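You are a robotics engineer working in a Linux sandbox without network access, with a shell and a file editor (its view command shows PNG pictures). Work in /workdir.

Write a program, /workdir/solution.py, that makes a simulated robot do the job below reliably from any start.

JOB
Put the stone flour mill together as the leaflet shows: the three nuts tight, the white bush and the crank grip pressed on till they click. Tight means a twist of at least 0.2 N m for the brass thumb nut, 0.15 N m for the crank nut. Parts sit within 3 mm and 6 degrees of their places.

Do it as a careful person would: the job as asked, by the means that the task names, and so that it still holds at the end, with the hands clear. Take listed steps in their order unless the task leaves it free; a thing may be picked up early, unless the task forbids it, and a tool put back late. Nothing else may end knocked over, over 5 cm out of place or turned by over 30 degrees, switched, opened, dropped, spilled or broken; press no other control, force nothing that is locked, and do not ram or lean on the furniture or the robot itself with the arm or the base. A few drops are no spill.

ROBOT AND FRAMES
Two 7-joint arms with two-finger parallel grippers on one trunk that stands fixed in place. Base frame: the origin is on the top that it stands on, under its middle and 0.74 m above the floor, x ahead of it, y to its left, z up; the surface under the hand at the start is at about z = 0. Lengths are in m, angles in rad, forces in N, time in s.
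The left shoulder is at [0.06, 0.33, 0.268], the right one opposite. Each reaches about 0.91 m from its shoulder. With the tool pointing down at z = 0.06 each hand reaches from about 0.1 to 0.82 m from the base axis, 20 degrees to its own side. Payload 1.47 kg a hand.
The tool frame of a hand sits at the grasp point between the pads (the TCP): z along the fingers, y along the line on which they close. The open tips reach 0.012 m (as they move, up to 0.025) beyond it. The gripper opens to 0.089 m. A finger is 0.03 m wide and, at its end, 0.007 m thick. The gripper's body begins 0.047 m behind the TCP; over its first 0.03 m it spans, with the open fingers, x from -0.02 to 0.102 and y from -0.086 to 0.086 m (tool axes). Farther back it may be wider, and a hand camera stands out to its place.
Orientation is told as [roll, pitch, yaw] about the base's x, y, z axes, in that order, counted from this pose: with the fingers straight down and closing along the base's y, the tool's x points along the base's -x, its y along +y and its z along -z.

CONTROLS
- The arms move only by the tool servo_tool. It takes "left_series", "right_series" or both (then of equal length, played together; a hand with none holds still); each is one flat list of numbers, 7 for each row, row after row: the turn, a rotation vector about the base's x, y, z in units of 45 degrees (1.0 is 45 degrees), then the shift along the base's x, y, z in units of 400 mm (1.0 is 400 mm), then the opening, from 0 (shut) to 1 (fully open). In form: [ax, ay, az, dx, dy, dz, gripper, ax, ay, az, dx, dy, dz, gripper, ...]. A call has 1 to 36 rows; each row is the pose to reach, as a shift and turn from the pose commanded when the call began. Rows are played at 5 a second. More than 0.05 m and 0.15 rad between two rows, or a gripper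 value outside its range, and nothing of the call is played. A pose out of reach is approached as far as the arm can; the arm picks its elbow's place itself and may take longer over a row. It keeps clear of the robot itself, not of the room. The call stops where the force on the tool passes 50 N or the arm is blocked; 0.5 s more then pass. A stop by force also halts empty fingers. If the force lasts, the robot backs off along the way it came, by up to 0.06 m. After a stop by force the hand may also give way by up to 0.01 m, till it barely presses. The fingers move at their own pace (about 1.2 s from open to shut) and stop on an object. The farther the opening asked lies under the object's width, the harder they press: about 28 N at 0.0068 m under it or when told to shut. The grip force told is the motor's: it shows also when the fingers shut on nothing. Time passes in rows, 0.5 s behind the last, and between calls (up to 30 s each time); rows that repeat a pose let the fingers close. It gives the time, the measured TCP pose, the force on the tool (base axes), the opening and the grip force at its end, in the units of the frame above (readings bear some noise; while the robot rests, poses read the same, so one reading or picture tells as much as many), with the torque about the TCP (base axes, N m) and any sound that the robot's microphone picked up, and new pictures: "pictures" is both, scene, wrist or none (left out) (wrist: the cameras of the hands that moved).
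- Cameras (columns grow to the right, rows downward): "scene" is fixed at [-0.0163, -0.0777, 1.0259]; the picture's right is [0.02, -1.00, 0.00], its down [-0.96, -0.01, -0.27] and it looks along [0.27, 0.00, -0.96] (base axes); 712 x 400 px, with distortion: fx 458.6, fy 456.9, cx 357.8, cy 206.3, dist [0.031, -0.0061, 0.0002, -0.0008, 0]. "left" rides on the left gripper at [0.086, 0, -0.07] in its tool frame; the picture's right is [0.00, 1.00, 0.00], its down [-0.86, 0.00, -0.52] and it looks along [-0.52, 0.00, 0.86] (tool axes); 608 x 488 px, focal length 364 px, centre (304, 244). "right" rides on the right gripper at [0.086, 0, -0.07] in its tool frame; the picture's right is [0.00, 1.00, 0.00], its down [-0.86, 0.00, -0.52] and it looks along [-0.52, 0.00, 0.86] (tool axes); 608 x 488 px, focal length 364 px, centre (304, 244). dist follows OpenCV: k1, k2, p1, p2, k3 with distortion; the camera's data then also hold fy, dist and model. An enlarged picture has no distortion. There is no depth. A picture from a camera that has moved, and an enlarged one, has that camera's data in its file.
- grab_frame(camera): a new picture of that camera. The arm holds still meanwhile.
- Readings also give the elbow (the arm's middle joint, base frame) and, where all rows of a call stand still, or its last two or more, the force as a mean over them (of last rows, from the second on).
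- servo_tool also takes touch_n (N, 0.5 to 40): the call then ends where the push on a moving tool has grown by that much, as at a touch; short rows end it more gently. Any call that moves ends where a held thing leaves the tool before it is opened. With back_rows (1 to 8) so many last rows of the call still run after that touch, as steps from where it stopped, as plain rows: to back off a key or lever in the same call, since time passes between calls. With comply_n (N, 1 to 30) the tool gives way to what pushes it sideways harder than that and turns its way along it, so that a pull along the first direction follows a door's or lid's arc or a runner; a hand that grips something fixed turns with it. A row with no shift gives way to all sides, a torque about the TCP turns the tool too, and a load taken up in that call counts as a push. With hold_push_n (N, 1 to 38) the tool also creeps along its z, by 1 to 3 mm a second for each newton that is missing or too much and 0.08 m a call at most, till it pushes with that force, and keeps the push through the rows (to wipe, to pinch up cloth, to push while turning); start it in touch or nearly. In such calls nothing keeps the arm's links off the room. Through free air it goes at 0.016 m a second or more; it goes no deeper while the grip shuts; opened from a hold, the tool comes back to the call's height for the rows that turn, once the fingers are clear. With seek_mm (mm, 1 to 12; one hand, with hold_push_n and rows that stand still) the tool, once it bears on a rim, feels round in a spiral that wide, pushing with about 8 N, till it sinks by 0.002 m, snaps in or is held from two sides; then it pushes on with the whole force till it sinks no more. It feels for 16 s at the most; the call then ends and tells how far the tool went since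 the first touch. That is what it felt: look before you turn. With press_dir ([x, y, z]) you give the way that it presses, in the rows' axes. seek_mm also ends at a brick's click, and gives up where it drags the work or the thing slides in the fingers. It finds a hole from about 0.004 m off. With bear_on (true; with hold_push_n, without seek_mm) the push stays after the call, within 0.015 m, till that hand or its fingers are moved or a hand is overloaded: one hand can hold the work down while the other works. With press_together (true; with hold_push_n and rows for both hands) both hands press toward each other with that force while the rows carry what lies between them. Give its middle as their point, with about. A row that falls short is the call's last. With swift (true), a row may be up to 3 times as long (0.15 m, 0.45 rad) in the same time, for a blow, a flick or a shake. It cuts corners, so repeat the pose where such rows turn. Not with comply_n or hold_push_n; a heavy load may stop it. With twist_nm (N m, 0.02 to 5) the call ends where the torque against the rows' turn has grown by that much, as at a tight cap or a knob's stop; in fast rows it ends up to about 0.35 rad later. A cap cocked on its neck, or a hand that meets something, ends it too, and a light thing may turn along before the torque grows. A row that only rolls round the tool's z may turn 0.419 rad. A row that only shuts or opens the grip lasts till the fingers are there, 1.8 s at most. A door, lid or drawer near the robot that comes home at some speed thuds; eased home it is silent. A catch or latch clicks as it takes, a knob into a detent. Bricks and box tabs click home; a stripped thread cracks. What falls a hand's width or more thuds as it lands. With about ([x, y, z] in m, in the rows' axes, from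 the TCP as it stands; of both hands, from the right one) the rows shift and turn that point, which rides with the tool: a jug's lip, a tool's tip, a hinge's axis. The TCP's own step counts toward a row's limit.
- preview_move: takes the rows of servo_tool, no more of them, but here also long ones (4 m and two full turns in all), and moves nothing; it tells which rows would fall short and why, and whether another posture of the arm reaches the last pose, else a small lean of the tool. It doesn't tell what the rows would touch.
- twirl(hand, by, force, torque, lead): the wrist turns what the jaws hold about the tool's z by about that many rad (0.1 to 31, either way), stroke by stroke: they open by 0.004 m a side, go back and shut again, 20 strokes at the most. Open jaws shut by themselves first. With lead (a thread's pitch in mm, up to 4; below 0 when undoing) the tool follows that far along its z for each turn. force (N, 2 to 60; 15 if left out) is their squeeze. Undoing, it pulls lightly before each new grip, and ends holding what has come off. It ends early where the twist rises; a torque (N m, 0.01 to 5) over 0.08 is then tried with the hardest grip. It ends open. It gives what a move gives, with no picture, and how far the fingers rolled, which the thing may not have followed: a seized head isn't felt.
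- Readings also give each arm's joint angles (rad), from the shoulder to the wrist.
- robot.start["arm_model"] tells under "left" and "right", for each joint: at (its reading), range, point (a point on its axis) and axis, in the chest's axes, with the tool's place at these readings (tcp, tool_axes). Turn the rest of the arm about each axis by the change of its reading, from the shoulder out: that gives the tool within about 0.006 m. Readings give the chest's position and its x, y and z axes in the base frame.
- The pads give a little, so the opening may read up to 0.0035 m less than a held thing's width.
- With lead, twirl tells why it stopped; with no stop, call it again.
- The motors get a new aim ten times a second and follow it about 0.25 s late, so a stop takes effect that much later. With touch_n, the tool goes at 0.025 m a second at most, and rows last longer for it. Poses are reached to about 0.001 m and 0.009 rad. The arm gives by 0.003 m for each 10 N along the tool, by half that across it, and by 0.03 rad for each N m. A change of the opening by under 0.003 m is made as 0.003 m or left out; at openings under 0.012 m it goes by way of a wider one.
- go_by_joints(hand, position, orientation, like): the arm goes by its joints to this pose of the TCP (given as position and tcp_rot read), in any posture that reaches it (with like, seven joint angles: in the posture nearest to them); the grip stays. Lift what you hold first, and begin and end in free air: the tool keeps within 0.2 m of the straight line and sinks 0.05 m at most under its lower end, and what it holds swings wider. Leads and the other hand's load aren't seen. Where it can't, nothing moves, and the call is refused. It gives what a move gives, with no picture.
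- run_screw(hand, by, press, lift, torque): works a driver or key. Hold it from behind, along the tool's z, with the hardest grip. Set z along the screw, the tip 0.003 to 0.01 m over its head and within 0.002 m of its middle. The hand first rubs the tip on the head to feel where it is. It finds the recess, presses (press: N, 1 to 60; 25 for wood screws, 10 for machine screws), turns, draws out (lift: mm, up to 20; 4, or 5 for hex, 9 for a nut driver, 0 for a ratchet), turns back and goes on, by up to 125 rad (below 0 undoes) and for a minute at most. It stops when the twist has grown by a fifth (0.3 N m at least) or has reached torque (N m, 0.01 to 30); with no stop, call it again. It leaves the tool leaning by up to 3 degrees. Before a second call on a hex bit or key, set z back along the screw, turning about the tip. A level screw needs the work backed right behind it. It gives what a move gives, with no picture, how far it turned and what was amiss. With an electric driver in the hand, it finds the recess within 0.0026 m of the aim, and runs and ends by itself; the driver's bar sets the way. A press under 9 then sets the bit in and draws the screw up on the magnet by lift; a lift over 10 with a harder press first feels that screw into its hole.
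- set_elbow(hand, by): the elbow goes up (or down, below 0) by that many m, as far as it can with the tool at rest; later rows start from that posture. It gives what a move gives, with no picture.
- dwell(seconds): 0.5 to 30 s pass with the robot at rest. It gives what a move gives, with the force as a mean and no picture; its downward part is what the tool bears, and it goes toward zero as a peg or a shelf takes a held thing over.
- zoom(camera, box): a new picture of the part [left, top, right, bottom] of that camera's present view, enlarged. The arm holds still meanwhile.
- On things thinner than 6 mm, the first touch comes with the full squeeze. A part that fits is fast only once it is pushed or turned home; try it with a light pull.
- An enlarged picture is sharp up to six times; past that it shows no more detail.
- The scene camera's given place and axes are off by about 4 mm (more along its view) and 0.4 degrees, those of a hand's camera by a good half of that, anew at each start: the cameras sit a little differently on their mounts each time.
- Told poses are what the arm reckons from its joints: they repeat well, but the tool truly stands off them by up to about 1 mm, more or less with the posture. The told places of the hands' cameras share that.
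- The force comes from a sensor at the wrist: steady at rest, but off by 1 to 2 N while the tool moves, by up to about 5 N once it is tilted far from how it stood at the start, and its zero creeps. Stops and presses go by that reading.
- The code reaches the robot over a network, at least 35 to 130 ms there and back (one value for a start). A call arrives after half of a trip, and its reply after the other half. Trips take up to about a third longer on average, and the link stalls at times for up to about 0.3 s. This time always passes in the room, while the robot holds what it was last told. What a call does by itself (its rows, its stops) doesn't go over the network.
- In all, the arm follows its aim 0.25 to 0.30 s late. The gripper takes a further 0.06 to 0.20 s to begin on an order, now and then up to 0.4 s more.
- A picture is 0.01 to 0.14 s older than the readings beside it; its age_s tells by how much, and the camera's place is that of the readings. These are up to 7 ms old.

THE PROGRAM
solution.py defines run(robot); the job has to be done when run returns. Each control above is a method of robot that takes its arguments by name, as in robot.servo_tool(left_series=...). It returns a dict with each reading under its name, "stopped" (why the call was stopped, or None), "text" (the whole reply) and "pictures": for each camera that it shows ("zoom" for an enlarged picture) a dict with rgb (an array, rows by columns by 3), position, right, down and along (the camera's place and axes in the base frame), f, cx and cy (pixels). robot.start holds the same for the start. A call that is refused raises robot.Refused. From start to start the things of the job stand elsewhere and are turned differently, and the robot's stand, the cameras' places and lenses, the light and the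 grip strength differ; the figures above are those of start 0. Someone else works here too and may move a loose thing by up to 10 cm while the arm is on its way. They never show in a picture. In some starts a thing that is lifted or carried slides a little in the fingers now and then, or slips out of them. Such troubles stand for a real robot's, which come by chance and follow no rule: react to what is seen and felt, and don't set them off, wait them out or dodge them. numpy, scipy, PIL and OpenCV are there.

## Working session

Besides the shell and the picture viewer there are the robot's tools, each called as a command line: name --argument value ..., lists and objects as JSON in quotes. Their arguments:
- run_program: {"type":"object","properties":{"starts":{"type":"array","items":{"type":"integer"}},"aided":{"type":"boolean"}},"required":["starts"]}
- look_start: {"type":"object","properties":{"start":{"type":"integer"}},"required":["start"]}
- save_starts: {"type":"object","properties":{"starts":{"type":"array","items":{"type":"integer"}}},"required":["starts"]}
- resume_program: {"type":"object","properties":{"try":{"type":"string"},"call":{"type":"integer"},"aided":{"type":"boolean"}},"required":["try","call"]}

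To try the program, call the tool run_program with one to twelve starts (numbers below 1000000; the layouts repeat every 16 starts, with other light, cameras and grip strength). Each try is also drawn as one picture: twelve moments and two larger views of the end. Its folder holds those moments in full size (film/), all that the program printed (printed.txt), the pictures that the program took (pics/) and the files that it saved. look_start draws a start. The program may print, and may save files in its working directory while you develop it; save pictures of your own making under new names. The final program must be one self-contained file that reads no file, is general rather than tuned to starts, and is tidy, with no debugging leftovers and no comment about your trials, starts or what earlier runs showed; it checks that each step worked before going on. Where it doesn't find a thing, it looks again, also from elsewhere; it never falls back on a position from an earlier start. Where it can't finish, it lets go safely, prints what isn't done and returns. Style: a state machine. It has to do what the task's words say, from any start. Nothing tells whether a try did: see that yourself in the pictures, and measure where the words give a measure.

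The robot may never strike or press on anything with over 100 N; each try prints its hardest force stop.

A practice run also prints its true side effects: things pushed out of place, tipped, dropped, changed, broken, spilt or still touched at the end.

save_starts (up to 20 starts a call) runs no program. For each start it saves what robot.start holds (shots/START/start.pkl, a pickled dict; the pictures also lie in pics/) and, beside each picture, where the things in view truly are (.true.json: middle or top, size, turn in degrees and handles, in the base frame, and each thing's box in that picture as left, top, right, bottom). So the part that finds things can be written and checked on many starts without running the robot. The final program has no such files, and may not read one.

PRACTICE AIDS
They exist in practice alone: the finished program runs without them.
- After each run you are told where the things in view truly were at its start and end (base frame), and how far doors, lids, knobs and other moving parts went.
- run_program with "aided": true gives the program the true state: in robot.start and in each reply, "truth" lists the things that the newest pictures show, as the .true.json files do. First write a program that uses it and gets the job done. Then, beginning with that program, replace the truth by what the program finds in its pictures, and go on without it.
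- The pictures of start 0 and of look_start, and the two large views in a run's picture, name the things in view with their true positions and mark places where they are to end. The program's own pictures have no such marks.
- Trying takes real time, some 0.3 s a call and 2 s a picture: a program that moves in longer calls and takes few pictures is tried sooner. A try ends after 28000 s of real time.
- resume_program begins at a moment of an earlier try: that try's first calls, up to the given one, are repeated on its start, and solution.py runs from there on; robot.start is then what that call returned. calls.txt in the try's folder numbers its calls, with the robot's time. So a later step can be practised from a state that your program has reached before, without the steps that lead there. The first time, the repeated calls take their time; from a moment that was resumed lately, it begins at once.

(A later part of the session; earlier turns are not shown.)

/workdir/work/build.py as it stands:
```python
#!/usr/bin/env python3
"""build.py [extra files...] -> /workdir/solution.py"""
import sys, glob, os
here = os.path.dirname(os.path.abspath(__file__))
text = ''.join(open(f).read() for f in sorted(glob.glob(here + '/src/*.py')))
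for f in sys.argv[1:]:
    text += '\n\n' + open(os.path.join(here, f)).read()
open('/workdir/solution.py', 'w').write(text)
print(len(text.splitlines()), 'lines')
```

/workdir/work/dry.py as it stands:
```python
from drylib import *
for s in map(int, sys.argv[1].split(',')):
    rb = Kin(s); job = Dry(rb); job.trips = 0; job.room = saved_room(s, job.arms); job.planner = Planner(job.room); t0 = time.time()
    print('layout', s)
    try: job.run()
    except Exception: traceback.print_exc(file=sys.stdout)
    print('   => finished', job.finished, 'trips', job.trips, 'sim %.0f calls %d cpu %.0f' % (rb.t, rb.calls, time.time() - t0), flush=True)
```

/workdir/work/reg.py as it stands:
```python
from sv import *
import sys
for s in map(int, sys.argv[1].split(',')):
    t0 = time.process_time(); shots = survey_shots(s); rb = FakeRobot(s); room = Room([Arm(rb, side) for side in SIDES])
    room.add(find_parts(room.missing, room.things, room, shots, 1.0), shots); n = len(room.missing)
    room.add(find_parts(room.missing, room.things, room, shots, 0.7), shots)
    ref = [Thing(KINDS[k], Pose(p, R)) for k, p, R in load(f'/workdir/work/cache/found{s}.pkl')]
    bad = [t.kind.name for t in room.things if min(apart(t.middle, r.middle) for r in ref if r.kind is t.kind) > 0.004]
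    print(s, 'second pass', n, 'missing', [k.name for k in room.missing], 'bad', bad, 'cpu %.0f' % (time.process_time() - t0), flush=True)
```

```bash
cd /workdir/work; sed -i 's/    ref = .*/    ref = saved_room(s, room.arms).things/' reg.py; (python3 reg.py 0,1,2,3,4,5,6,7 > r1.txt 2>&1 &) ; python3 reg.py 8,9,10,11,12,13,14,15; sleep 8; cat r1.txt
```

```text
8 second pass 0 missing [] bad [] cpu 10
9 second pass 1 missing [] bad [] cpu 11
10 second pass 0 missing [] bad [] cpu 11
11 second pass 0 missing [] bad [] cpu 10
12 second pass 0 missing [] bad [] cpu 10
13 second pass 0 missing [] bad [] cpu 10
14 second pass 1 missing [] bad [] cpu 10
15 second pass 0 missing [] bad [] cpu 9
0 second pass 0 missing [] bad [] cpu 10
1 second pass 2 missing [] bad [] cpu 10
2 second pass 1 missing [] bad [] cpu 11
3 second pass 0 missing [] bad [] cpu 10
4 second pass 1 missing [] bad [] cpu 10
5 second pass 1 missing [] bad ['spring'] cpu 10
6 second pass 2 missing [] bad [] cpu 11
7 second pass 0 missing [] bad ['cork pad', 'runner stone', 'washer', 'crank grip'] cpu 10
```

```bash
cd /workdir/work; sed -i 's/    bad = \[t.kind.name for t in room.things if min(apart(t.middle, r.middle) for r in ref if r.kind is t.kind) > 0.004\]/    bad = [(t.kind.name, round(d * 1000, 1)) for t in room.things for d in [min(apart(t.middle, r.middle) for r in ref if r.kind is t.kind)] if d > 0.004]/' reg.py; (python3 reg.py 5 > r1.txt 2>&1 &) ; python3 reg.py 7; cat r1.txt; (python3 dry.py 0,1,2,3,4,5,6,7 > r1.txt 2>&1 &) ; python3 dry.py 8,9,10,11,12,13,14,15 | grep -vE "^   [a-z ]+:" | cut -c1-150; sleep 20; grep -vE "^   [a-z ]+:" r1.txt | cut -c1-150
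```

```text
7 second pass 0 missing [] bad [('cork pad', 4.4), ('runner stone', 4.1), ('washer', 4.7), ('crank grip', 4.3)] cpu 10
layout 8
   => finished True trips 26 sim 621 calls 383 cpu 12
layout 9
   => finished True trips 24 sim 626 calls 374 cpu 14
layout 10
   => finished True trips 24 sim 579 calls 363 cpu 13
layout 11
   => finished True trips 27 sim 619 calls 375 cpu 16
layout 12
   => finished True trips 23 sim 535 calls 336 cpu 10
layout 13
   => finished True trips 24 sim 618 calls 380 cpu 15
layout 14
   => finished True trips 24 sim 594 calls 366 cpu 12
layout 15
   => finished True trips 23 sim 562 calls 347 cpu 10
layout 0
   => finished True trips 25 sim 611 calls 377 cpu 12
layout 1
   => finished True trips 28 sim 680 calls 415 cpu 13
layout 2
   => finished True trips 26 sim 654 calls 392 cpu 16
layout 3
   => finished True trips 27 sim 612 calls 381 cpu 14
layout 4
      ?? limit left [0.593 0.092 0.2  ] [ 0.413  0.12   0.     2.253 -0.053  0.172 -3.05 ] 0.25065821570746016
   => finished True trips 26 sim 619 calls 383 cpu 13
layout 5
   => finished True trips 26 sim 630 calls 380 cpu 13
layout 6
   => finished True trips 26 sim 621 calls 377 cpu 14
layout 7
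   => finished True trips 26 sim 655 calls 396 cpu 12
```

```bash
cd /workdir/work; python3 build.py devlog.py; df -h /workdir | tail -1; du -sh /workdir/runs
```

```text
2647 lines
/dev/vda        252G  8.4G   73G  11% /
6.9G	/workdir/runs
```

run_program --starts '[84,85,86,87,88,89,90,91,92,93,94,95]'

```text
start 84: the program ran to its end; ended at 459 s after 266 calls; force stops 0; side effects: none; picture: runs/037_start84/film.png
truly, at the start (base frame, m): mill base middle [0.351, 0.034, 0.06], turned -91.0 degrees; flour drawer middle [0.21, -0.175, 0.017], turned -88.0 degrees; cork pad middle [0.244, -0.087, 0.004], turned 160.0 degrees; bed stone middle [0.204, 0.232, 0.008], turned 166.0 degrees; stone spring middle [0.367, 0.357, 0.008], turned 139.0 degrees; runner stone middle [0.301, 0.318, 0.01], turned -53.0 degrees; stone casing middle [0.303, 0.214, 0.026], turned -118.0 degrees; mill pillar middle [0.209, -0.34, 0.027], turned 119.0 degrees; mill pillar middle [0.3, -0.258, 0.027], turned -79.0 degrees; mill bridge middle [0.413, 0.24, 0.004], turned -67.0 degrees; grain hopper middle [0.133, -0.025, 0.028], turned 25.0 degrees; hopper lid middle [0.385, -0.365, 0.007], turned -179.0 degrees; drive shaft middle [0.489, 0.08, 0.062], turned -56.0 degrees; mill crank middle [0.4, -0.173, 0.013], turned 34.0 degrees; crank washer middle [0.272, 0.06, 0.003], turned 35.0 degrees; brass thumb nut middle [0.166, -0.254, 0.009], turned 156.0 degrees
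truly, at the end (base frame, m): mill base middle [0.351, 0.034, 0.06], turned -91.0 degrees; flour drawer middle [0.331, 0.034, 0.026], turned -91.0 degrees; cork pad middle [0.351, 0.034, 0.055], turned 158.0 degrees; bed stone middle [0.204, 0.232, 0.008], turned 166.0 degrees; stone spring middle [0.364, 0.031, 0.067], turned 73.0 degrees; runner stone middle [0.301, 0.318, 0.01], turned -53.0 degrees; stone casing middle [0.303, 0.214, 0.026], turned -118.0 degrees; mill pillar middle [0.209, -0.34, 0.027], turned 119.0 degrees; mill pillar middle [0.3, -0.258, 0.027], turned -79.0 degrees; mill bridge middle [0.413, 0.24, 0.004], turned -67.0 degrees; grain hopper middle [0.133, -0.025, 0.028], turned 25.0 degrees; hopper lid middle [0.385, -0.365, 0.007], turned -179.0 degrees; drive shaft middle [0.489, 0.08, 0.062], turned -56.0 degrees; mill crank middle [0.4, -0.173, 0.013], turned 34.0 degrees; crank washer middle [0.36, 0.168, 0.003], turned -25.0 degrees; brass thumb nut middle [0.166, -0.254, 0.009], turned 156.0 degrees
not done: the spring is not fitted

start 85: the program ran to its end; ended at 990 s after 559 calls; force stops 0; side effects: dd nut was pushed out of place; picture: runs/037_start85/film.png
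truly, at the start (base frame, m): mill base middle [0.221, 0.074, 0.06], turned -171.0 degrees; flour drawer middle [0.287, -0.107, 0.017], turned 2.0 degrees; cork pad middle [0.424, -0.14, 0.004], turned 174.0 degrees; bed stone middle [0.354, 0.379, 0.008], turned 152.0 degrees; stone spring middle [0.071, 0.22, 0.008], turned 124.0 degrees; runner stone middle [0.195, 0.328, 0.01], turned -25.0 degrees; stone casing middle [0.52, 0.075, 0.026], turned -96.0 degrees; mill pillar middle [0.359, -0.095, 0.027], turned 112.0 degrees; mill pillar middle [0.107, 0.006, 0.027], turned -91.0 degrees; mill bridge middle [0.425, 0.103, 0.004], turned 100.0 degrees; grain hopper middle [0.3, -0.335, 0.028], turned 52.0 degrees; hopper lid middle [0.124, -0.219, 0.007], turned -172.0 degrees; drive shaft middle [0.416, -0.008, 0.062], turned -87.0 degrees; mill crank middle [0.341, -0.217, 0.013], turned -9.0 degrees; crank washer middle [0.325, 0.278, 0.003], turned 33.0 degrees; brass thumb nut middle [0.192, -0.224, 0.009], turned 18.0 degrees
truly, at the end (base frame, m): mill base middle [0.221, 0.074, 0.06], turned -171.0 degrees; flour drawer middle [0.217, 0.095, 0.026], turned -171.0 degrees; runner stone middle [0.221, 0.074, 0.085], turned -46.0 degrees; stone casing middle [0.22, 0.074, 0.073], turned -42.0 degrees; mill pillar middle [0.274, 0.083, 0.074], turned 122.0 degrees; mill pillar middle [0.168, 0.066, 0.073], turned -96.0 degrees; mill bridge middle [0.221, 0.074, 0.104], turned 10.0 degrees; grain hopper middle [0.3, -0.335, 0.028], turned 52.0 degrees; hopper lid middle [0.124, -0.219, 0.007], turned -172.0 degrees; drive shaft middle [0.416, -0.008, 0.062], turned -87.0 degrees; mill crank middle [0.341, -0.217, 0.013], turned -9.0 degrees; crank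 washer middle [0.325, 0.278, 0.003], turned 33.0 degrees; brass thumb nut middle [0.035, 0.047, 0.013], turned 174.0 degrees; brass thumb nut middle [0.167, 0.065, 0.116], turned 62.0 degrees; shaft bush middle [0.372, -0.354, 0.008], turned 95.0 degrees; crank nut middle [0.292, 0.325, 0.009], turned 86.0 degrees
not done: the brass nut is not made fast

start 86: the program ran to its end; ended at 1383 s after 757 calls; force stops 0; side effects: none; picture: runs/037_start86/film.png
truly, at the start (base frame, m): mill base middle [0.58, -0.131, 0.06], turned 9.0 degrees; flour drawer middle [0.273, -0.432, 0.017], turned -20.0 degrees; cork pad middle [0.386, 0.087, 0.004], turned 108.0 degrees; bed stone middle [0.297, 0.131, 0.008], turned 11.0 degrees; stone spring middle [0.538, 0.025, 0.008], turned -172.0 degrees; runner stone middle [0.161, -0.041, 0.01], turned -32.0 degrees; stone casing middle [0.299, -0.161, 0.026], turned -31.0 degrees; mill pillar middle [0.234, -0.653, 0.027], turned 158.0 degrees; mill pillar middle [0.236, -0.567, 0.027], turned 80.0 degrees; mill bridge middle [0.203, -0.225, 0.004], turned 82.0 degrees; grain hopper middle [0.419, -0.565, 0.028], turned -5.0 degrees; hopper lid middle [0.073, -0.534, 0.007], turned 65.0 degrees; drive shaft middle [0.473, -0.232, 0.062], turned -78.0 degrees; mill crank middle [0.477, -0.429, 0.013], turned -98.0 degrees; crank washer middle [0.511, 0.129, 0.003], turned 140.0 degrees; brass thumb nut middle [0.156, -0.43, 0.009], turned 168.0 degrees
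truly, at the end (base frame, m): mill base middle [0.57, -0.11, 0.06], turned 8.0 degrees; flour drawer middle [0.574, -0.131, 0.026], turned 9.0 degrees; stone casing middle [0.57, -0.11, 0.073], turned -37.0 degrees; mill pillar middle [0.517, -0.118, 0.073], turned -164.0 degrees; mill pillar middle [0.624, -0.102, 0.073], turned 148.0 degrees; mill bridge middle [0.57, -0.11, 0.104], turned 8.0 degrees; grain hopper middle [0.571, -0.11, 0.13], turned 49.0 degrees; hopper lid middle [0.571, -0.11, 0.159], turned 179.0 degrees; drive shaft middle [0.571, -0.11, 0.141], turned -178.0 degrees; mill crank middle [0.606, -0.105, 0.188], turned 8.0 degrees; crank washer middle [0.571, -0.11, 0.186], turned -155.0 degrees; brass thumb nut middle [0.517, -0.118, 0.116], turned -28.0 degrees; brass thumb nut middle [0.624, -0.102, 0.116], turned 29.0 degrees; shaft bush middle [0.571, -0.11, 0.166], turned -75.0 degrees; crank nut middle [0.572, -0.11, 0.197], turned -33.0 degrees; crank grip middle [0.643, -0.099, 0.202], turned 100.0 degrees

start 87: the program ran to its end; ended at 1455 s after 794 calls; force stops 0; side effects: none; picture: runs/037_start87/film.png
truly, at the start (base frame, m): mill base middle [0.351, -0.073, 0.06], turned -97.0 degrees; flour drawer middle [0.08, -0.141, 0.017], turned -177.0 degrees; cork pad middle [0.121, -0.006, 0.004], turned 172.0 degrees; bed stone middle [0.202, 0.277, 0.008], turned 52.0 degrees; stone spring middle [0.338, 0.211, 0.008], turned 166.0 degrees; runner stone middle [0.345, 0.139, 0.01], turned -106.0 degrees; stone casing middle [0.227, -0.048, 0.026], turned -55.0 degrees; mill pillar middle [0.476, -0.137, 0.027], turned -95.0 degrees; mill pillar middle [0.388, -0.272, 0.027], turned -179.0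 degrees; mill bridge middle [0.421, 0.273, 0.004], turned -88.0 degrees; grain hopper middle [0.445, -0.398, 0.028], turned 116.0 degrees; hopper lid middle [0.293, -0.433, 0.007], turned -123.0 degrees; drive shaft middle [0.449, -0.066, 0.062], turned -82.0 degrees; mill crank middle [0.497, 0.026, 0.013], turned 102.0 degrees; crank washer middle [0.558, 0.068, 0.003], turned -152.0 degrees; brass thumb nut middle [0.348, -0.271, 0.009], turned 173.0 degrees
truly, at the end (base frame, m): mill base middle [0.351, -0.072, 0.06], turned -97.0 degrees; flour drawer middle [0.33, -0.07, 0.026], turned -97.0 degrees; stone casing middle [0.35, -0.072, 0.073], turned -33.0 degrees; mill pillar middle [0.344, -0.126, 0.073], turned -147.0 degrees; mill pillar middle [0.357, -0.019, 0.073], turned -127.0 degrees; mill bridge middle [0.351, -0.072, 0.104], turned -97.0 degrees; grain hopper middle [0.35, -0.072, 0.13], turned 169.0 degrees; hopper lid middle [0.35, -0.072, 0.159], turned -56.0 degrees; drive shaft middle [0.35, -0.072, 0.141], turned 75.0 degrees; mill crank middle [0.346, -0.107, 0.189], turned -97.0 degrees; crank washer middle [0.35, -0.072, 0.186], turned 36.0 degrees; brass thumb nut middle [0.344, -0.126, 0.116], turned 156.0 degrees; brass thumb nut middle [0.357, -0.019, 0.116], turned 116.0 degrees; shaft bush middle [0.35, -0.072, 0.166], turned 143.0 degrees; crank nut middle [0.35, -0.072, 0.197], turned -100.0 degrees; crank grip middle [0.341, -0.144, 0.203], turned 149.0 degrees

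start 88: the program ran to its end; ended at 1315 s after 721 calls; force stops 0; side effects: none; picture: runs/037_start88/film.png
truly, at the start (base frame, m): mill base middle [0.366, 0.172, 0.06], turned -89.0 degrees; flour drawer middle [0.145, -0.161, 0.017], turned -114.0 degrees; cork pad middle [0.249, 0.068, 0.004], turned -82.0 degrees; bed stone middle [0.143, 0.237, 0.008], turned -118.0 degrees; stone spring middle [0.2, 0.217, 0.008], turned 132.0 degrees; runner stone middle [0.258, 0.166, 0.01], turned 95.0 degrees; stone casing middle [0.171, 0.457, 0.026], turned -124.0 degrees; mill pillar middle [0.413, 0.031, 0.027], turned 16.0 degrees; mill pillar middle [0.47, -0.032, 0.027], turned 89.0 degrees; mill bridge middle [0.328, 0.408, 0.004], turned 160.0 degrees; grain hopper middle [0.117, -0.002, 0.028], turned 116.0 degrees; hopper lid middle [0.482, 0.131, 0.007], turned 83.0 degrees; drive shaft middle [0.5, 0.225, 0.062], turned -105.0 degrees; mill crank middle [0.298, -0.056, 0.013], turned 161.0 degrees; crank washer middle [0.441, 0.462, 0.003], turned -50.0 degrees; brass thumb nut middle [0.335, 0.004, 0.009], turned 142.0 degrees
truly, at the end (base frame, m): mill base middle [0.366, 0.172, 0.06], turned -89.0 degrees; flour drawer middle [0.346, 0.173, 0.026], turned -89.0 degrees; stone casing middle [0.366, 0.173, 0.073], turned -137.0 degrees; mill pillar middle [0.367, 0.118, 0.073], turned 18.0 degrees; mill pillar middle [0.365, 0.226, 0.073], turned 90.0 degrees; mill bridge middle [0.366, 0.172, 0.104], turned 91.0 degrees; grain hopper middle [0.366, 0.172, 0.13], turned 161.0 degrees; hopper lid middle [0.366, 0.172, 0.159], turned 86.0 degrees; drive shaft middle [0.366, 0.172, 0.141], turned 25.0 degrees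; mill crank middle [0.367, 0.137, 0.188], turned -88.0 degrees; crank washer middle [0.366, 0.172, 0.186], turned -51.0 degrees; brass thumb nut middle [0.367, 0.118, 0.116], turned 133.0 degrees; shaft bush middle [0.366, 0.172, 0.166], turned -34.0 degrees; crank nut middle [0.366, 0.172, 0.197], turned 85.0 degrees; crank grip middle [0.368, 0.1, 0.202], turned 116.0 degrees; docker frame middle [0.333, 0.737, 0.088], turned -90.0 degrees

start 89: the program ran to its end; ended at 1278 s after 705 calls; force stops 0; side effects: none; picture: runs/037_start89/film.png
truly, at the start (base frame, m): mill base middle [0.284, 0.123, 0.06], turned -85.0 degrees; flour drawer middle [0.15, -0.087, 0.017], turned 150.0 degrees; cork pad middle [0.271, -0.038, 0.004], turned -85.0 degrees; bed stone middle [0.373, 0.294, 0.008], turned -40.0 degrees; stone spring middle [0.194, 0.134, 0.008], turned 142.0 degrees; runner stone middle [0.483, 0.313, 0.01], turned -174.0 degrees; stone casing middle [0.247, 0.359, 0.026], turned 128.0 degrees; mill pillar middle [0.518, -0.094, 0.027], turned 150.0 degrees; mill pillar middle [0.089, 0.087, 0.027], turned 124.0 degrees; mill bridge middle [0.612, 0.294, 0.004], turned 146.0 degrees; grain hopper middle [0.388, 0.153, 0.028], turned -163.0 degrees; hopper lid middle [0.47, 0.033, 0.007], turned 13.0 degrees; drive shaft middle [0.499, 0.138, 0.062], turned -56.0 degrees; mill crank middle [0.453, -0.069, 0.013], turned 107.0 degrees; brass thumb nut middle [0.34, -0.153, 0.009], turned 130.0 degrees; brass thumb nut middle [0.49, -0.21, 0.009], turned 77.0 degrees
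truly, at the end (base frame, m): mill base middle [0.284, 0.123, 0.06], turned -85.0 degrees; flour drawer middle [0.264, 0.122, 0.026], turned -85.0 degrees; stone casing middle [0.284, 0.122, 0.073], turned 118.0 degrees; mill pillar middle [0.279, 0.176, 0.073], turned -175.0 degrees; mill pillar middle [0.289, 0.069, 0.073], turned 99.0 degrees; mill bridge middle [0.284, 0.122, 0.104], turned 96.0 degrees; grain hopper middle [0.284, 0.122, 0.13], turned 172.0 degrees; hopper lid middle [0.284, 0.122, 0.159], turned 47.0 degrees; drive shaft middle [0.284, 0.122, 0.141], turned 88.0 degrees; mill crank middle [0.287, 0.086, 0.188], turned -84.0 degrees; crank washer middle [0.284, 0.121, 0.186], turned -145.0 degrees; brass thumb nut middle [0.289, 0.069, 0.116], turned 122.0 degrees; brass thumb nut middle [0.279, 0.177, 0.116], turned 102.0 degrees; shaft bush middle [0.284, 0.122, 0.166], turned 44.0 degrees; crank nut middle [0.284, 0.121, 0.197], turned -119.0 degrees; crank grip middle [0.291, 0.049, 0.201], turned -116.0 degrees

start 90: the program ran to its end; ended at 1438 s after 770 calls; force stops 0; side effects: none; picture: runs/037_start90/film.png
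truly, at the start (base frame, m): mill base middle [0.339, 0.04, 0.06], turned 153.0 degrees; flour drawer middle [0.273, -0.085, 0.017], turned -90.0 degrees; cork pad middle [0.482, 0.234, 0.004], turned 94.0 degrees; bed stone middle [0.215, 0.185, 0.008], turned 15.0 degrees; stone spring middle [0.215, 0.013, 0.008], turned 168.0 degrees; runner stone middle [0.455, -0.097, 0.01], turned -6.0 degrees; stone casing middle [0.211, 0.306, 0.026], turned -99.0 degrees; mill pillar middle [0.289, 0.179, 0.027], turned 103.0 degrees; mill pillar middle [0.292, -0.172, 0.027], turned 179.0 degrees; mill bridge middle [0.656, 0.267, 0.004], turned 117.0 degrees; grain hopper middle [0.164, -0.124, 0.028], turned -10.0 degrees; hopper lid middle [0.388, -0.22, 0.007], turned 40.0 degrees; drive shaft middle [0.498, 0.099, 0.062], turned -83.0 degrees; mill crank middle [0.411, -0.322, 0.013], turned 45.0 degrees; crank washer middle [0.37, 0.311, 0.003], turned 136.0 degrees; brass thumb nut middle [0.462, -0.156, 0.009], turned -28.0 degrees
truly, at the end (base frame, m): mill base middle [0.339, 0.039, 0.06], turned 153.0 degrees; stone casing middle [0.338, 0.04, 0.073], turned -141.0 degrees; mill pillar middle [0.291, 0.064, 0.073], turned 91.0 degrees; mill pillar middle [0.387, 0.014, 0.073], turned -163.0 degrees; mill bridge middle [0.339, 0.039, 0.104], turned 152.0 degrees; grain hopper middle [0.339, 0.039, 0.13], turned 23.0 degrees; hopper lid middle [0.339, 0.04, 0.159], turned 58.0 degrees; drive shaft middle [0.339, 0.04, 0.141], turned -34.0 degrees; mill crank middle [0.307, 0.056, 0.188], turned 153.0 degrees; crank washer middle [0.338, 0.04, 0.186], turned 154.0 degrees; brass thumb nut middle [0.387, 0.015, 0.116], turned -21.0 degrees; brass thumb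 nut middle [0.291, 0.064, 0.116], turned -56.0 degrees; shaft bush middle [0.339, 0.04, 0.166], turned 178.0 degrees; crank nut middle [0.338, 0.04, 0.197], turned 149.0 degrees; crank grip middle [0.274, 0.073, 0.202], turned -21.0 degrees; warmer pane middle [0.255, -0.67, 0.054], turned -90.0 degrees

start 91: the program ran to its end; ended at 1305 s after 672 calls; force stops 0; side effects: none; picture: runs/037_start91/film.png
truly, at the start (base frame, m): mill base middle [0.084, -0.158, 0.06], turned -153.0 degrees; flour drawer middle [0.242, -0.098, 0.017], turned -81.0 degrees; cork pad middle [0.382, -0.035, 0.004], turned -75.0 degrees; bed stone middle [0.615, 0.354, 0.008], turned 162.0 degrees; stone spring middle [0.315, 0.414, 0.008], turned 125.0 degrees; runner stone middle [0.165, 0.257, 0.01], turned -152.0 degrees; stone casing middle [0.296, 0.195, 0.026], turned 91.0 degrees; mill pillar middle [0.473, -0.046, 0.027], turned 66.0 degrees; mill pillar middle [0.217, -0.294, 0.027], turned 147.0 degrees; mill bridge middle [0.467, 0.262, 0.004], turned -86.0 degrees; grain hopper middle [0.259, 0.106, 0.028], turned 78.0 degrees; hopper lid middle [0.304, -0.231, 0.007], turned -179.0 degrees; drive shaft middle [0.471, 0.017, 0.062], turned -123.0 degrees; mill crank middle [0.462, -0.135, 0.013], turned -45.0 degrees; crank washer middle [0.451, 0.108, 0.003], turned 37.0 degrees; brass thumb nut middle [0.387, -0.262, 0.009], turned -69.0 degrees
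truly, at the end (base frame, m): mill base middle [0.218, -0.11, 0.06], turned -160.0 degrees; stone spring middle [0.218, -0.11, 0.067], turned 35.0 degrees; stone casing middle [0.217, -0.11, 0.073], turned 51.0 degrees; mill pillar middle [0.269, -0.092, 0.073], turned -4.0 degrees; mill pillar middle [0.167, -0.129, 0.073], turned 137.0 degrees; grain hopper middle [0.218, -0.11, 0.13], turned 68.0 degrees; hopper lid middle [0.217, -0.11, 0.159], turned -144.0 degrees; mill crank middle [0.184, -0.122, 0.188], turned -160.0 degrees; crank washer middle [0.217, -0.11, 0.186], turned -62.0 degrees; brass thumb nut middle [0.167, -0.129, 0.116], turned -133.0 degrees; shaft bush middle [0.217, -0.11, 0.166], turned -73.0 degrees; crank nut middle [0.217, -0.11, 0.197], turned -32.0 degrees; crank grip middle [0.149, -0.134, 0.202], turned -72.0 degrees; warmer pane middle [0.255, -0.67, 0.054], turned -90.0 degrees; heat dial middle [0.137, -0.61, 0.008], turned -65.0 degrees; warmer pane middle [0.3, -0.67, 0.054], turned -90.0 degrees

start 92: the program ran to its end; ended at 1101 s after 617 calls; force stops 0; side effects: none; picture: runs/037_start92/film.png
truly, at the start (base frame, m): mill base middle [0.324, -0.069, 0.06], turned -97.0 degrees; flour drawer middle [0.291, -0.469, 0.017], turned 58.0 degrees; cork pad middle [0.179, 0.013, 0.004], turned 72.0 degrees; bed stone middle [0.359, 0.292, 0.008], turned -123.0 degrees; stone spring middle [0.508, 0.127, 0.008], turned 38.0 degrees; runner stone middle [0.67, 0.087, 0.01], turned -133.0 degrees; stone casing middle [0.498, 0.304, 0.026], turned -87.0 degrees; mill pillar middle [0.159, -0.144, 0.027], turned -12.0 degrees; mill pillar middle [0.245, -0.195, 0.027], turned -156.0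 degrees; mill bridge middle [0.551, 0.034, 0.004], turned 97.0 degrees; grain hopper middle [0.456, -0.123, 0.028], turned 179.0 degrees; hopper lid middle [0.433, -0.417, 0.007], turned 157.0 degrees; drive shaft middle [0.469, -0.012, 0.062], turned -83.0 degrees; mill crank middle [0.414, -0.254, 0.013], turned -78.0 degrees; crank washer middle [0.307, 0.107, 0.003], turned -93.0 degrees; brass thumb nut middle [0.14, -0.095, 0.009], turned 145.0 degrees
truly, at the end (base frame, m): mill base middle [0.324, -0.069, 0.06], turned -97.0 degrees; flour drawer middle [0.304, -0.067, 0.026], turned -97.0 degrees; stone casing middle [0.324, -0.069, 0.073], turned -154.0 degrees; mill pillar middle [0.317, -0.123, 0.073], turned -163.0 degrees; mill bridge middle [0.324, -0.07, 0.104], turned -97.0 degrees; grain hopper middle [0.325, -0.069, 0.13], turned 173.0 degrees; hopper lid middle [0.325, -0.07, 0.159], turned -149.0 degrees; mill crank middle [0.32, -0.105, 0.189], turned -97.0 degrees; crank washer middle [0.325, -0.07, 0.186], turned -111.0 degrees; brass thumb nut middle [0.317, -0.123, 0.116], turned 68.0 degrees; shaft bush middle [0.325, -0.07, 0.166], turned 98.0 degrees; crank nut middle [0.324, -0.07, 0.197], turned -51.0 degrees; crank grip middle [0.315, -0.142, 0.202], turned 179.0 degrees; corner post middle [0.237, -0.66, 0.073], turned -90.0 degrees; warmer pane middle [0.255, -0.77, 0.054], turned -90.0 degrees; heat dial middle [0.137, -0.71, 0.008], turned -65.0 degrees

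start 93: the program ran to its end; ended at 1351 s after 715 calls; force stops 0; side effects: none; picture: runs/037_start93/film.png
truly, at the start (base frame, m): mill base middle [0.297, 0.095, 0.06], turned -88.0 degrees; flour drawer middle [0.097, -0.114, 0.017], turned -5.0 degrees; cork pad middle [0.143, 0.247, 0.004], turned -101.0 degrees; bed stone middle [0.27, 0.33, 0.008], turned -149.0 degrees; stone spring middle [0.268, 0.2, 0.008], turned 53.0 degrees; runner stone middle [0.263, 0.433, 0.01], turned -168.0 degrees; stone casing middle [0.36, 0.241, 0.026], turned -47.0 degrees; mill pillar middle [0.131, -0.012, 0.027], turned -167.0 degrees; mill pillar middle [0.33, -0.136, 0.027], turned -87.0 degrees; mill bridge middle [0.524, 0.182, 0.004], turned -109.0 degrees; grain hopper middle [0.325, -0.05, 0.028], turned 31.0 degrees; hopper lid middle [0.192, 0.081, 0.007], turned -37.0 degrees; drive shaft middle [0.422, 0.153, 0.062], turned -81.0 degrees; mill crank middle [0.359, -0.23, 0.013], turned 104.0 degrees; crank washer middle [0.477, 0.291, 0.003], turned -90.0 degrees; brass thumb nut middle [0.413, -0.064, 0.009], turned 98.0 degrees
truly, at the end (base frame, m): mill base middle [0.297, 0.095, 0.06], turned -88.0 degrees; flour drawer middle [0.277, 0.094, 0.026], turned -88.0 degrees; bed stone middle [0.297, 0.095, 0.067], turned -162.0 degrees; runner stone middle [0.297, 0.095, 0.085], turned 144.0 degrees; stone casing middle [0.298, 0.096, 0.073], turned -60.0 degrees; mill pillar middle [0.299, 0.041, 0.073], turned 121.0 degrees; mill bridge middle [0.297, 0.095, 0.104], turned 92.0 degrees; grain hopper middle [0.298, 0.094, 0.13], turned 34.0 degrees; hopper lid middle [0.297, 0.094, 0.159], turned -141.0 degrees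; mill crank middle [0.298, 0.058, 0.188], turned -88.0 degrees; crank washer middle [0.297, 0.094, 0.186], turned -58.0 degrees; brass thumb nut middle [0.299, 0.041, 0.116], turned -50.0 degrees; shaft bush middle [0.297, 0.094, 0.166], turned 57.0 degrees; crank nut middle [0.297, 0.093, 0.197], turned 75.0 degrees; crank grip middle [0.3, 0.021, 0.202], turned -65.0 degrees; warmer pane middle [0.204, -0.62, 0.054], turned -90.0 degrees

start 94: the program ran to its end; ended at 1150 s after 643 calls; force stops 0; side effects: none; picture: runs/037_start94/film.png
truly, at the start (base frame, m): mill base middle [0.35, -0.088, 0.06], turned -96.0 degrees; flour drawer middle [0.406, -0.312, 0.017], turned 83.0 degrees; cork pad middle [0.312, 0.153, 0.004], turned -38.0 degrees; stone spring middle [0.416, 0.108, 0.008], turned 147.0 degrees; runner stone middle [0.348, 0.262, 0.01], turned -165.0 degrees; stone casing middle [0.46, 0.299, 0.026], turned -32.0 degrees; mill pillar middle [0.369, -0.229, 0.027], turned 133.0 degrees; mill bridge middle [0.575, 0.064, 0.004], turned -159.0 degrees; grain hopper middle [0.209, -0.106, 0.028], turned 28.0 degrees; hopper lid middle [0.337, -0.462, 0.007], turned 39.0 degrees; drive shaft middle [0.457, -0.01, 0.062], turned -106.0 degrees; mill crank middle [0.156, -0.398, 0.013], turned -105.0 degrees; crank washer middle [0.377, 0.088, 0.003], turned 59.0 degrees; brass thumb nut middle [0.302, -0.374, 0.009], turned 86.0 degrees; shaft bush middle [0.447, -0.117, 0.008], turned -33.0 degrees; crank nut middle [0.591, 0.154, 0.009], turned 132.0 degrees
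truly, at the end (base frame, m): mill base middle [0.35, -0.088, 0.06], turned -96.0 degrees; flour drawer middle [0.33, -0.087, 0.026], turned -96.0 degrees; mill pillar middle [0.345, -0.142, 0.073], turned 157.0 degrees; mill bridge middle [0.35, -0.089, 0.104], turned 84.0 degrees; grain hopper middle [0.35, -0.089, 0.13], turned 98.0 degrees; hopper lid middle [0.35, -0.089, 0.159], turned 109.0 degrees; mill crank middle [0.347, -0.125, 0.188], turned -96.0 degrees; crank washer middle [0.35, -0.089, 0.186], turned -23.0 degrees; brass thumb nut middle [0.344, -0.142, 0.116], turned 102.0 degrees; shaft bush middle [0.35, -0.089, 0.166], turned -9.0 degrees; crank nut middle [0.35, -0.09, 0.197], turned -87.0 degrees; crank grip middle [0.343, -0.162, 0.202], turned -22.0 degrees; corner post middle [0.237, -0.66, 0.073], turned -90.0 degrees; warmer pane middle [0.255, -0.77, 0.054], turned -90.0 degrees; heat dial middle [0.137, -0.71, 0.008], turned -65.0 degrees; corner post middle [0.287, -0.66, 0.073], turned -90.0 degrees

start 95: the program ran to its end; ended at 1154 s after 640 calls; force stops 0; side effects: none; picture: runs/037_start95/film.png
truly, at the start (base frame, m): mill base middle [0.197, -0.001, 0.06], turned 178.0 degrees; flour drawer middle [0.4, -0.277, 0.017], turned -79.0 degrees; cork pad middle [0.415, 0.288, 0.004], turned 142.0 degrees; bed stone middle [0.325, 0.262, 0.008], turned -49.0 degrees; stone spring middle [0.215, 0.281, 0.008], turned 70.0 degrees; runner stone middle [0.33, 0.389, 0.01], turned -117.0 degrees; stone casing middle [0.212, 0.135, 0.026], turned 19.0 degrees; mill pillar middle [0.268, -0.095, 0.027], turned -137.0 degrees; mill pillar middle [0.295, -0.327, 0.027], turned -63.0 degrees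; mill bridge middle [0.607, 0.215, 0.004], turned 8.0 degrees; grain hopper middle [0.338, -0.133, 0.028], turned 119.0 degrees; drive shaft middle [0.404, -0.045, 0.062], turned -84.0 degrees; mill crank middle [0.423, 0.093, 0.013], turned 139.0 degrees; crank washer middle [0.294, 0.099, 0.003], turned -86.0 degrees; brass thumb nut middle [0.479, -0.101, 0.009], turned -168.0 degrees; brass thumb nut middle [0.321, -0.001, 0.009], turned -56.0 degrees
truly, at the end (base frame, m): mill base middle [0.197, -0.001, 0.06], turned 178.0 degrees; flour drawer middle [0.197, 0.019, 0.026], turned 178.0 degrees; stone casing middle [0.197, -0.001, 0.073], turned 32.0 degrees; mill pillar middle [0.143, 0.001, 0.073], turned -140.0 degrees; mill pillar middle [0.251, -0.003, 0.073], turned -5.0 degrees; mill bridge middle [0.198, -0.001, 0.104], turned -2.0 degrees; grain hopper middle [0.198, -0.001, 0.13], turned 102.0 degrees; hopper lid middle [0.197, -0.001, 0.159], turned 123.0 degrees; drive shaft middle [0.197, -0.001, 0.141], turned -8.0 degrees; mill crank middle [0.162, 0.0, 0.189], turned 179.0 degrees; crank washer middle [0.197, -0.001, 0.186], turned 50.0 degrees; brass thumb nut middle [0.251, -0.003, 0.116], turned 149.0 degrees; brass thumb nut middle [0.143, 0.0, 0.116], turned -85.0 degrees; shaft bush middle [0.197, -0.001, 0.166], turned 100.0 degrees; crank nut middle [0.197, -0.001, 0.197], turned -94.0 degrees; crank grip middle [0.125, 0.0, 0.203], turned 104.0 degrees
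```

```bash
cd /workdir/work; python3 sm.py 037 | cut -c1-200
```

```text
== 037_start84
  c111 t194 f026 spring: it stuck 11 mm over its seat
  c122 t234 f032 spring: could not let go and see that it sits: the spring is not where it was
  c129 t240 f032 spring: the spring is not where it was
  c165 t296 f032 spring: found no way to bring it
  c264 t453 f032 not done: the spring is not fitted
  end LEAVE t 453 real 626
== 037_start85
  c254 t453 f085 !! call 255 go_by_joints {'stopped (right hand)': 'the held thing left the tool; the commanded pose is now the measured one'}
  c254 t453 f085 brass nut: could not put it on a free spot of the table: the right hand did not get there
  c256 t456 f085 brass nut: the brass nut is not where it was
  c308 t546 f094 !! call 309 servo_tool {'heard': 'thud'}
  c308 t546 f097 brass nut: could not let go and see that it sits: the brass nut is not where it was
  c315 t552 f097 brass nut: the brass nut is not where it was
  c472 t862 f134 brass nut: could not look at a part from close by: the left hand did not get there
  c529 t952 f158 brass nut: could not turn a nut tight: the brass nut is not where it was
  c554 t981 f166 not done: the brass nut is not made fast
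  end LEAVE t 981 real 1418
== 037_start86
  c61 t119 f012 drawer: the drawer is not where it was
  end LEAVE t 1377 real 2710
== 037_start87
  c94 t168 f020 !! call 96 go_by_joints {'heard': 'thud', 'stopped (right hand)': 'the held thing left the tool; the commanded pose is now the measured one'}
  c94 t168 f020 drawer: could not put it on a free spot of the table: the right hand did not get there
  c97 t172 f020 drawer: the drawer is not where it was
  c239 t418 f065 !! call 240 servo_tool {'stopped in row 3 (right hand)': 'the held thing left the tool; the commanded pose is now the measured one'}
  c239 t418 f065 runner stone: could not bring it over the mill and measure both: the right hand did not get there
  c241 t420 f065 runner stone: the runner stone is not where it was
  end LEAVE t 1450 real 2900
== 037_start88
  c499 t930 f159 washer: it stuck 13 mm over its seat
  c584 t1112 f181 crank grip: the crank grip is not where it was
  c673 t1243 f208 crank grip: it stuck 13 mm over its seat
  end LEAVE t 1310 real 2631
== 037_start89
  c75 t139 f013 drawer: could not pick it up: something is in the fingers' way
  c480 t886 f155 !! call 484 servo_tool {'stopped in row 3 (left hand)': 'the held thing left the tool; the commanded pose is now the measured one'}
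  c480 t886 f155 washer: could not pick it up: it did not come along
  c486 t894 f155 washer: the washer is not where it was
  end LEAVE t 1273 real 2584
== 037_start90
  c491 t948 f155 washer: it stuck 14 mm over its seat
  c516 t985 f165 !! call 517 servo_tool {'heard': 'thud'}
  c516 t985 f169 crank nut: could not let go and see that it sits: the crank nut is not where it was
  c524 t992 f169 crank nut: the crank nut is not where it was
  end LEAVE t 1432 real 2925
== 037_start91
  c299 t516 f109 brass nut: could not turn a nut tight: it did not come down tight
  c481 t977 f158 !! call 497 servo_tool {'stopped in row 4 (right hand)': 'the held thing left the tool; the commanded pose is now the measured one'}
  end LEAVE t 1299 real 2621
== 037_start92
  end LEAVE t 1094 real 2365
== 037_start93
  c70 t136 f010 cork pad: it stuck 22 mm over its seat
  c79 t159 f013 cork pad: it stuck 3 mm over its seat
  c88 t192 f015 cork pad: it stuck 2 mm over its seat
  c549 t1024 f172 washer: it stuck 14 mm over its seat
  end LEAVE t 1344 real 2663
== 037_start94
  end LEAVE t 1144 real 2432
== 037_start95
  c115 t203 f031 spring: it stuck 13 mm over its seat
  c121 t220 f033 spring: could not bring it over the mill and measure both: it sits askew in the fingers
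  end LEAVE t 1148 real 2519
```

```bash
cd /workdir/work; cat lg; cat ls.py | head -30; ./lg 037_start84 95 170 170 | grep -v "thing " | head -70; grep "thing spring" /workdir/runs/037_start84/log.txt
```

```text
#!/bin/bash
awk -v a=$2 -v b=$3 '{ if (match($0,/\[call [0-9]+/)) c=substr($0,RSTART+6,RLENGTH-6)+0; if (c>=a && c<=b) print }' /workdir/runs/$1*/log.txt | grep -vE '^(\[call|LOCATE|CHECK|CHOOSE|    thing)' | sed 's/ turn \[[^]]* \([^ ]*\) *\]/ yaw \1/; s/  */ /g' | cut -c1-${4:-140}
#!/usr/bin/env python3
"""ls.py RUN first last [cols] -> sheet of fit overlays"""
import sys, glob
from dev import *
run = sorted(glob.glob('/workdir/runs/%s*' % sys.argv[1]))[-1]
files = sorted(glob.glob(run + '/fits/*.jpg'))
sel = []
for a in sys.argv[2].split(','):
    if a[0].isdigit():
        lo, hi = (a.split('-') * 2)[:2]
        sel += [f for f in files if int(lo) <= int(os.path.basename(f)[:3]) <= int(hi)]
    else:
        sel += [f for f in files if a in os.path.basename(f)]
cols = int(sys.argv[3]) if len(sys.argv) > 3 else 4
w = int(sys.argv[4]) if len(sys.argv) > 4 else 456
sheet([cv2.imread(f) for f in sel], cols, size=(w, w * 488 // 608))
print(len(sel), 'of', len(files))
 errand spring left from [367.93 358.69 6.75] to SEAT ease 0.82 w 14.0 lean 0.00 q7 0.4 0.5
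 fit 022 spring d [-0.81 -1.96 -0. ] yaw -0. share 0.83 n 316
GRASP [call 102 t 184 real 283]
 fit 023 spring d [-0.4 -0.19 0. ] yaw 0. share 0.79 n 303
 fit 024 spring d [ 0.56 0.04 -0.5 ] yaw share 0.85 n 303
 width 13.9 F [ 0. 0.2 -0.1] grip 28.0 off [-0.99 -0.04 -0.27]
ALIGN [call 106 t 190 real 290]
 fit 025 spring d [-0.46 0.01 0.47] yaw share 0.84 n 303
 fit 026 base d [0.24 0.17 0. ] yaw 0.1 share 0.86 n 663
INSERT [call 111 t 194 real 298]
 -- [ 0.65 -0.58 16.3 ] F [0. 0.3 0.7] stopped in row 25 
 -- [-0.01 0.02 16.1 ] F [0.1 0.4 0.9] stopped in row 7 ( 
 !! call 114 servo_tool {'stopped in row 3 (left hand)': 'it sank and bears again, or is held from two sides; the commanded pose is now the measured one'}
 -- [-0.7 0.4 -1.4] F [-0.1 0.2 0.1] stopped in row 3 ( SEEK
 -- [ 0. 0.03 14.68] F [-0.4 0.4 0.2] stopped in row 6 ( 
spring: it stuck 11 mm over its seat
 at [ 0.19 0.5 131.38] seat [ 0. 0. 59.] F [-0.2 0.3 -0.3]
ALIGN [call 116 t 213 real 329]
 fit 027 spring d [ 1.23 0.01 -0.94] yaw share 0.63 n 207
 fit 028 spring d [-7.05 0.06 4.91] yaw share 0.82 n 240
 fit 029 base d [-0.28 0.12 0. ] yaw -0.1 share 0.84 n 662
INSERT [call 119 t 214 real 333]
 -- [ 0.31 -0.46 17.78] F [ 0.3 -0.1 0.6] stopped in row 25 
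 -- [ 0.16 0.31 17.78] F [-0.3 -0.1 0.4] stopped in row 7 ( 
 !! call 122 servo_tool {'stopped in row 3 (left hand)': 'it sank and bears again, or is held from two sides; the commanded pose is now the measured one'}
 -- [ 8.2 -0.9 -19.8] F [-0.3 0.1 0.1] stopped in row 3 ( SEEK
 at [ 0.95 8.32 53.02] seat [ 0. 0. 59.] F [-0.3 0.1 0.1]
 fit 030 spring d [ 5.05 -0.49 0. ] yaw 0. share 0.45 n 267
 fit 031 base d [-0.02 -0.3 -0. ] yaw -0.1 share 0.83 n 588
 fit 032 spring d [3.92 4.34 0. ] yaw 0. share 0.32 n 271
spring: could not let go and see that it sits: the spring is not where it was
RECOVER [call 128 t 238 real 374]
SEARCH [call 129 t 240 real 375]
spring: the spring is not where it was
SURVEY [call 129 t 240 real 375]
 cpu 6.5
spring: found no way to bring it
SURVEY [call 165 t 296 real 443]
    thing spring       [367.93 358.69   6.75] yaw 0 lean 0.00
    thing spring       [292.36 842.81   6.6 ] yaw 45 lean 1.57
    thing spring       [292.36 842.81   6.6 ] yaw 45 lean 1.57
    thing spring       [292.36 842.81   6.6 ] yaw 45 lean 1.57
    thing spring       [292.36 842.81   6.6 ] yaw 45 lean 1.57
```

```bash
cd /workdir/work; python3 ls.py 037_start84 22-32 4 380; ./lg 037_start95 108 135 170 | head -40
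```

```text
11 of 32
GRASP [call 108 t 196 real 273]
 fit 028 spring d [-0.43 -1.05 0. ] yaw 0. share 0.86 n 303
 fit 029 spring d [ 0.18 0.02 -0.17] yaw share 0.91 n 303
 width 14.1 F [-0.1 -0.4 -0.5] grip 28.0 off [-1.19 0.04 0.43]
ALIGN [call 112 t 201 real 279]
 fit 030 spring d [-0.09 0. 0.13] yaw share 0.91 n 303
 fit 031 base d [-0.51 0.46 0. ] yaw 0.2 share 0.82 n 638
INSERT [call 115 t 203 real 284]
 -- [-0.04 0.68 25.1 ] F [-0.2 -0.5 -0.4] stopped in row 22 
 -- [ 0.29 -0.22 23.2 ] F [-0.2 -0.7 0. ] stopped in row 7 ( 
 -- [-0.12 0.32 23. ] F [ 0.1 -0.5 -0.4] stopped in row 7 ( 
 !! call 119 servo_tool {'stopped in row 3 (right hand)': 'it sank and bears again, or is held from two sides; the commanded pose is now the measured one'}
 -- [-0.2 -1.4 -6.6] F [ 0.3 -0.6 0.6] stopped in row 3 ( SEEK
 -- [ 0.01 0. 16.5 ] F [-0.1 -0.9 0.3] stopped in row 6 ( 
spring: it stuck 13 mm over its seat
 at [ 0.14 0.46 131.11] seat [ 0. 0. 59.] F [-0.1 -0.3 -0.2]
ALIGN [call 121 t 220 real 308]
 fit 032 spring d [ 0.94 -0.11 -0.79] yaw share 0.73 n 303
 fit 033 spring d [ 1.84 -0.11 -3.36] yaw share 0.91 n 325
spring: could not bring it over the mill and measure both: it sits askew in the fingers
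RECOVER [call 123 t 221 real 310]
SET_DOWN [call 124 t 222 real 311]
 fit 034 spring d [ 0.16 -0.05 -0.18] yaw 0. share 0.89 n 327
 fit 035 spring d [-4.35 0.48 -0. ] yaw 0. share 0.78 n 331
 errand spring right from [ 195.65 -103.52 6.75] to SEAT ease 0.82 w 14.0 lean 0.00 q7 0.5 0.4
 fit 036 spring d [-0.39 -0.45 -0. ] yaw 0. share 0.88 n 319
 fit 037 spring d [ 0.12 -0.55 -0. ] yaw -150.6 share 0.74 n 304
 fit 038 spring d [ 0.06 -0.01 -0. ] yaw 0. share 0.90 n 319
 errand spring right from [ 195.32 -103.98 6.75] to SEAT ease 0.82 w 14.0 lean 0.00 q7 0.5 0.4
 fit 039 spring d [ 0. 0.02 -0. ] yaw -0. share 0.89 n 319
GRASP [call 135 t 235 real 330]
 fit 040 spring d [0.38 1. 0. ] yaw -0. share 0.87 n 298
 fit 041 spring d [-0.03 -0.01 0.05] yaw share 0.86 n 287
 width 13.5 F [-0.2 -0.3 -0.4] grip 27.7 off [ 0.29 -0.24 -0.37]
```

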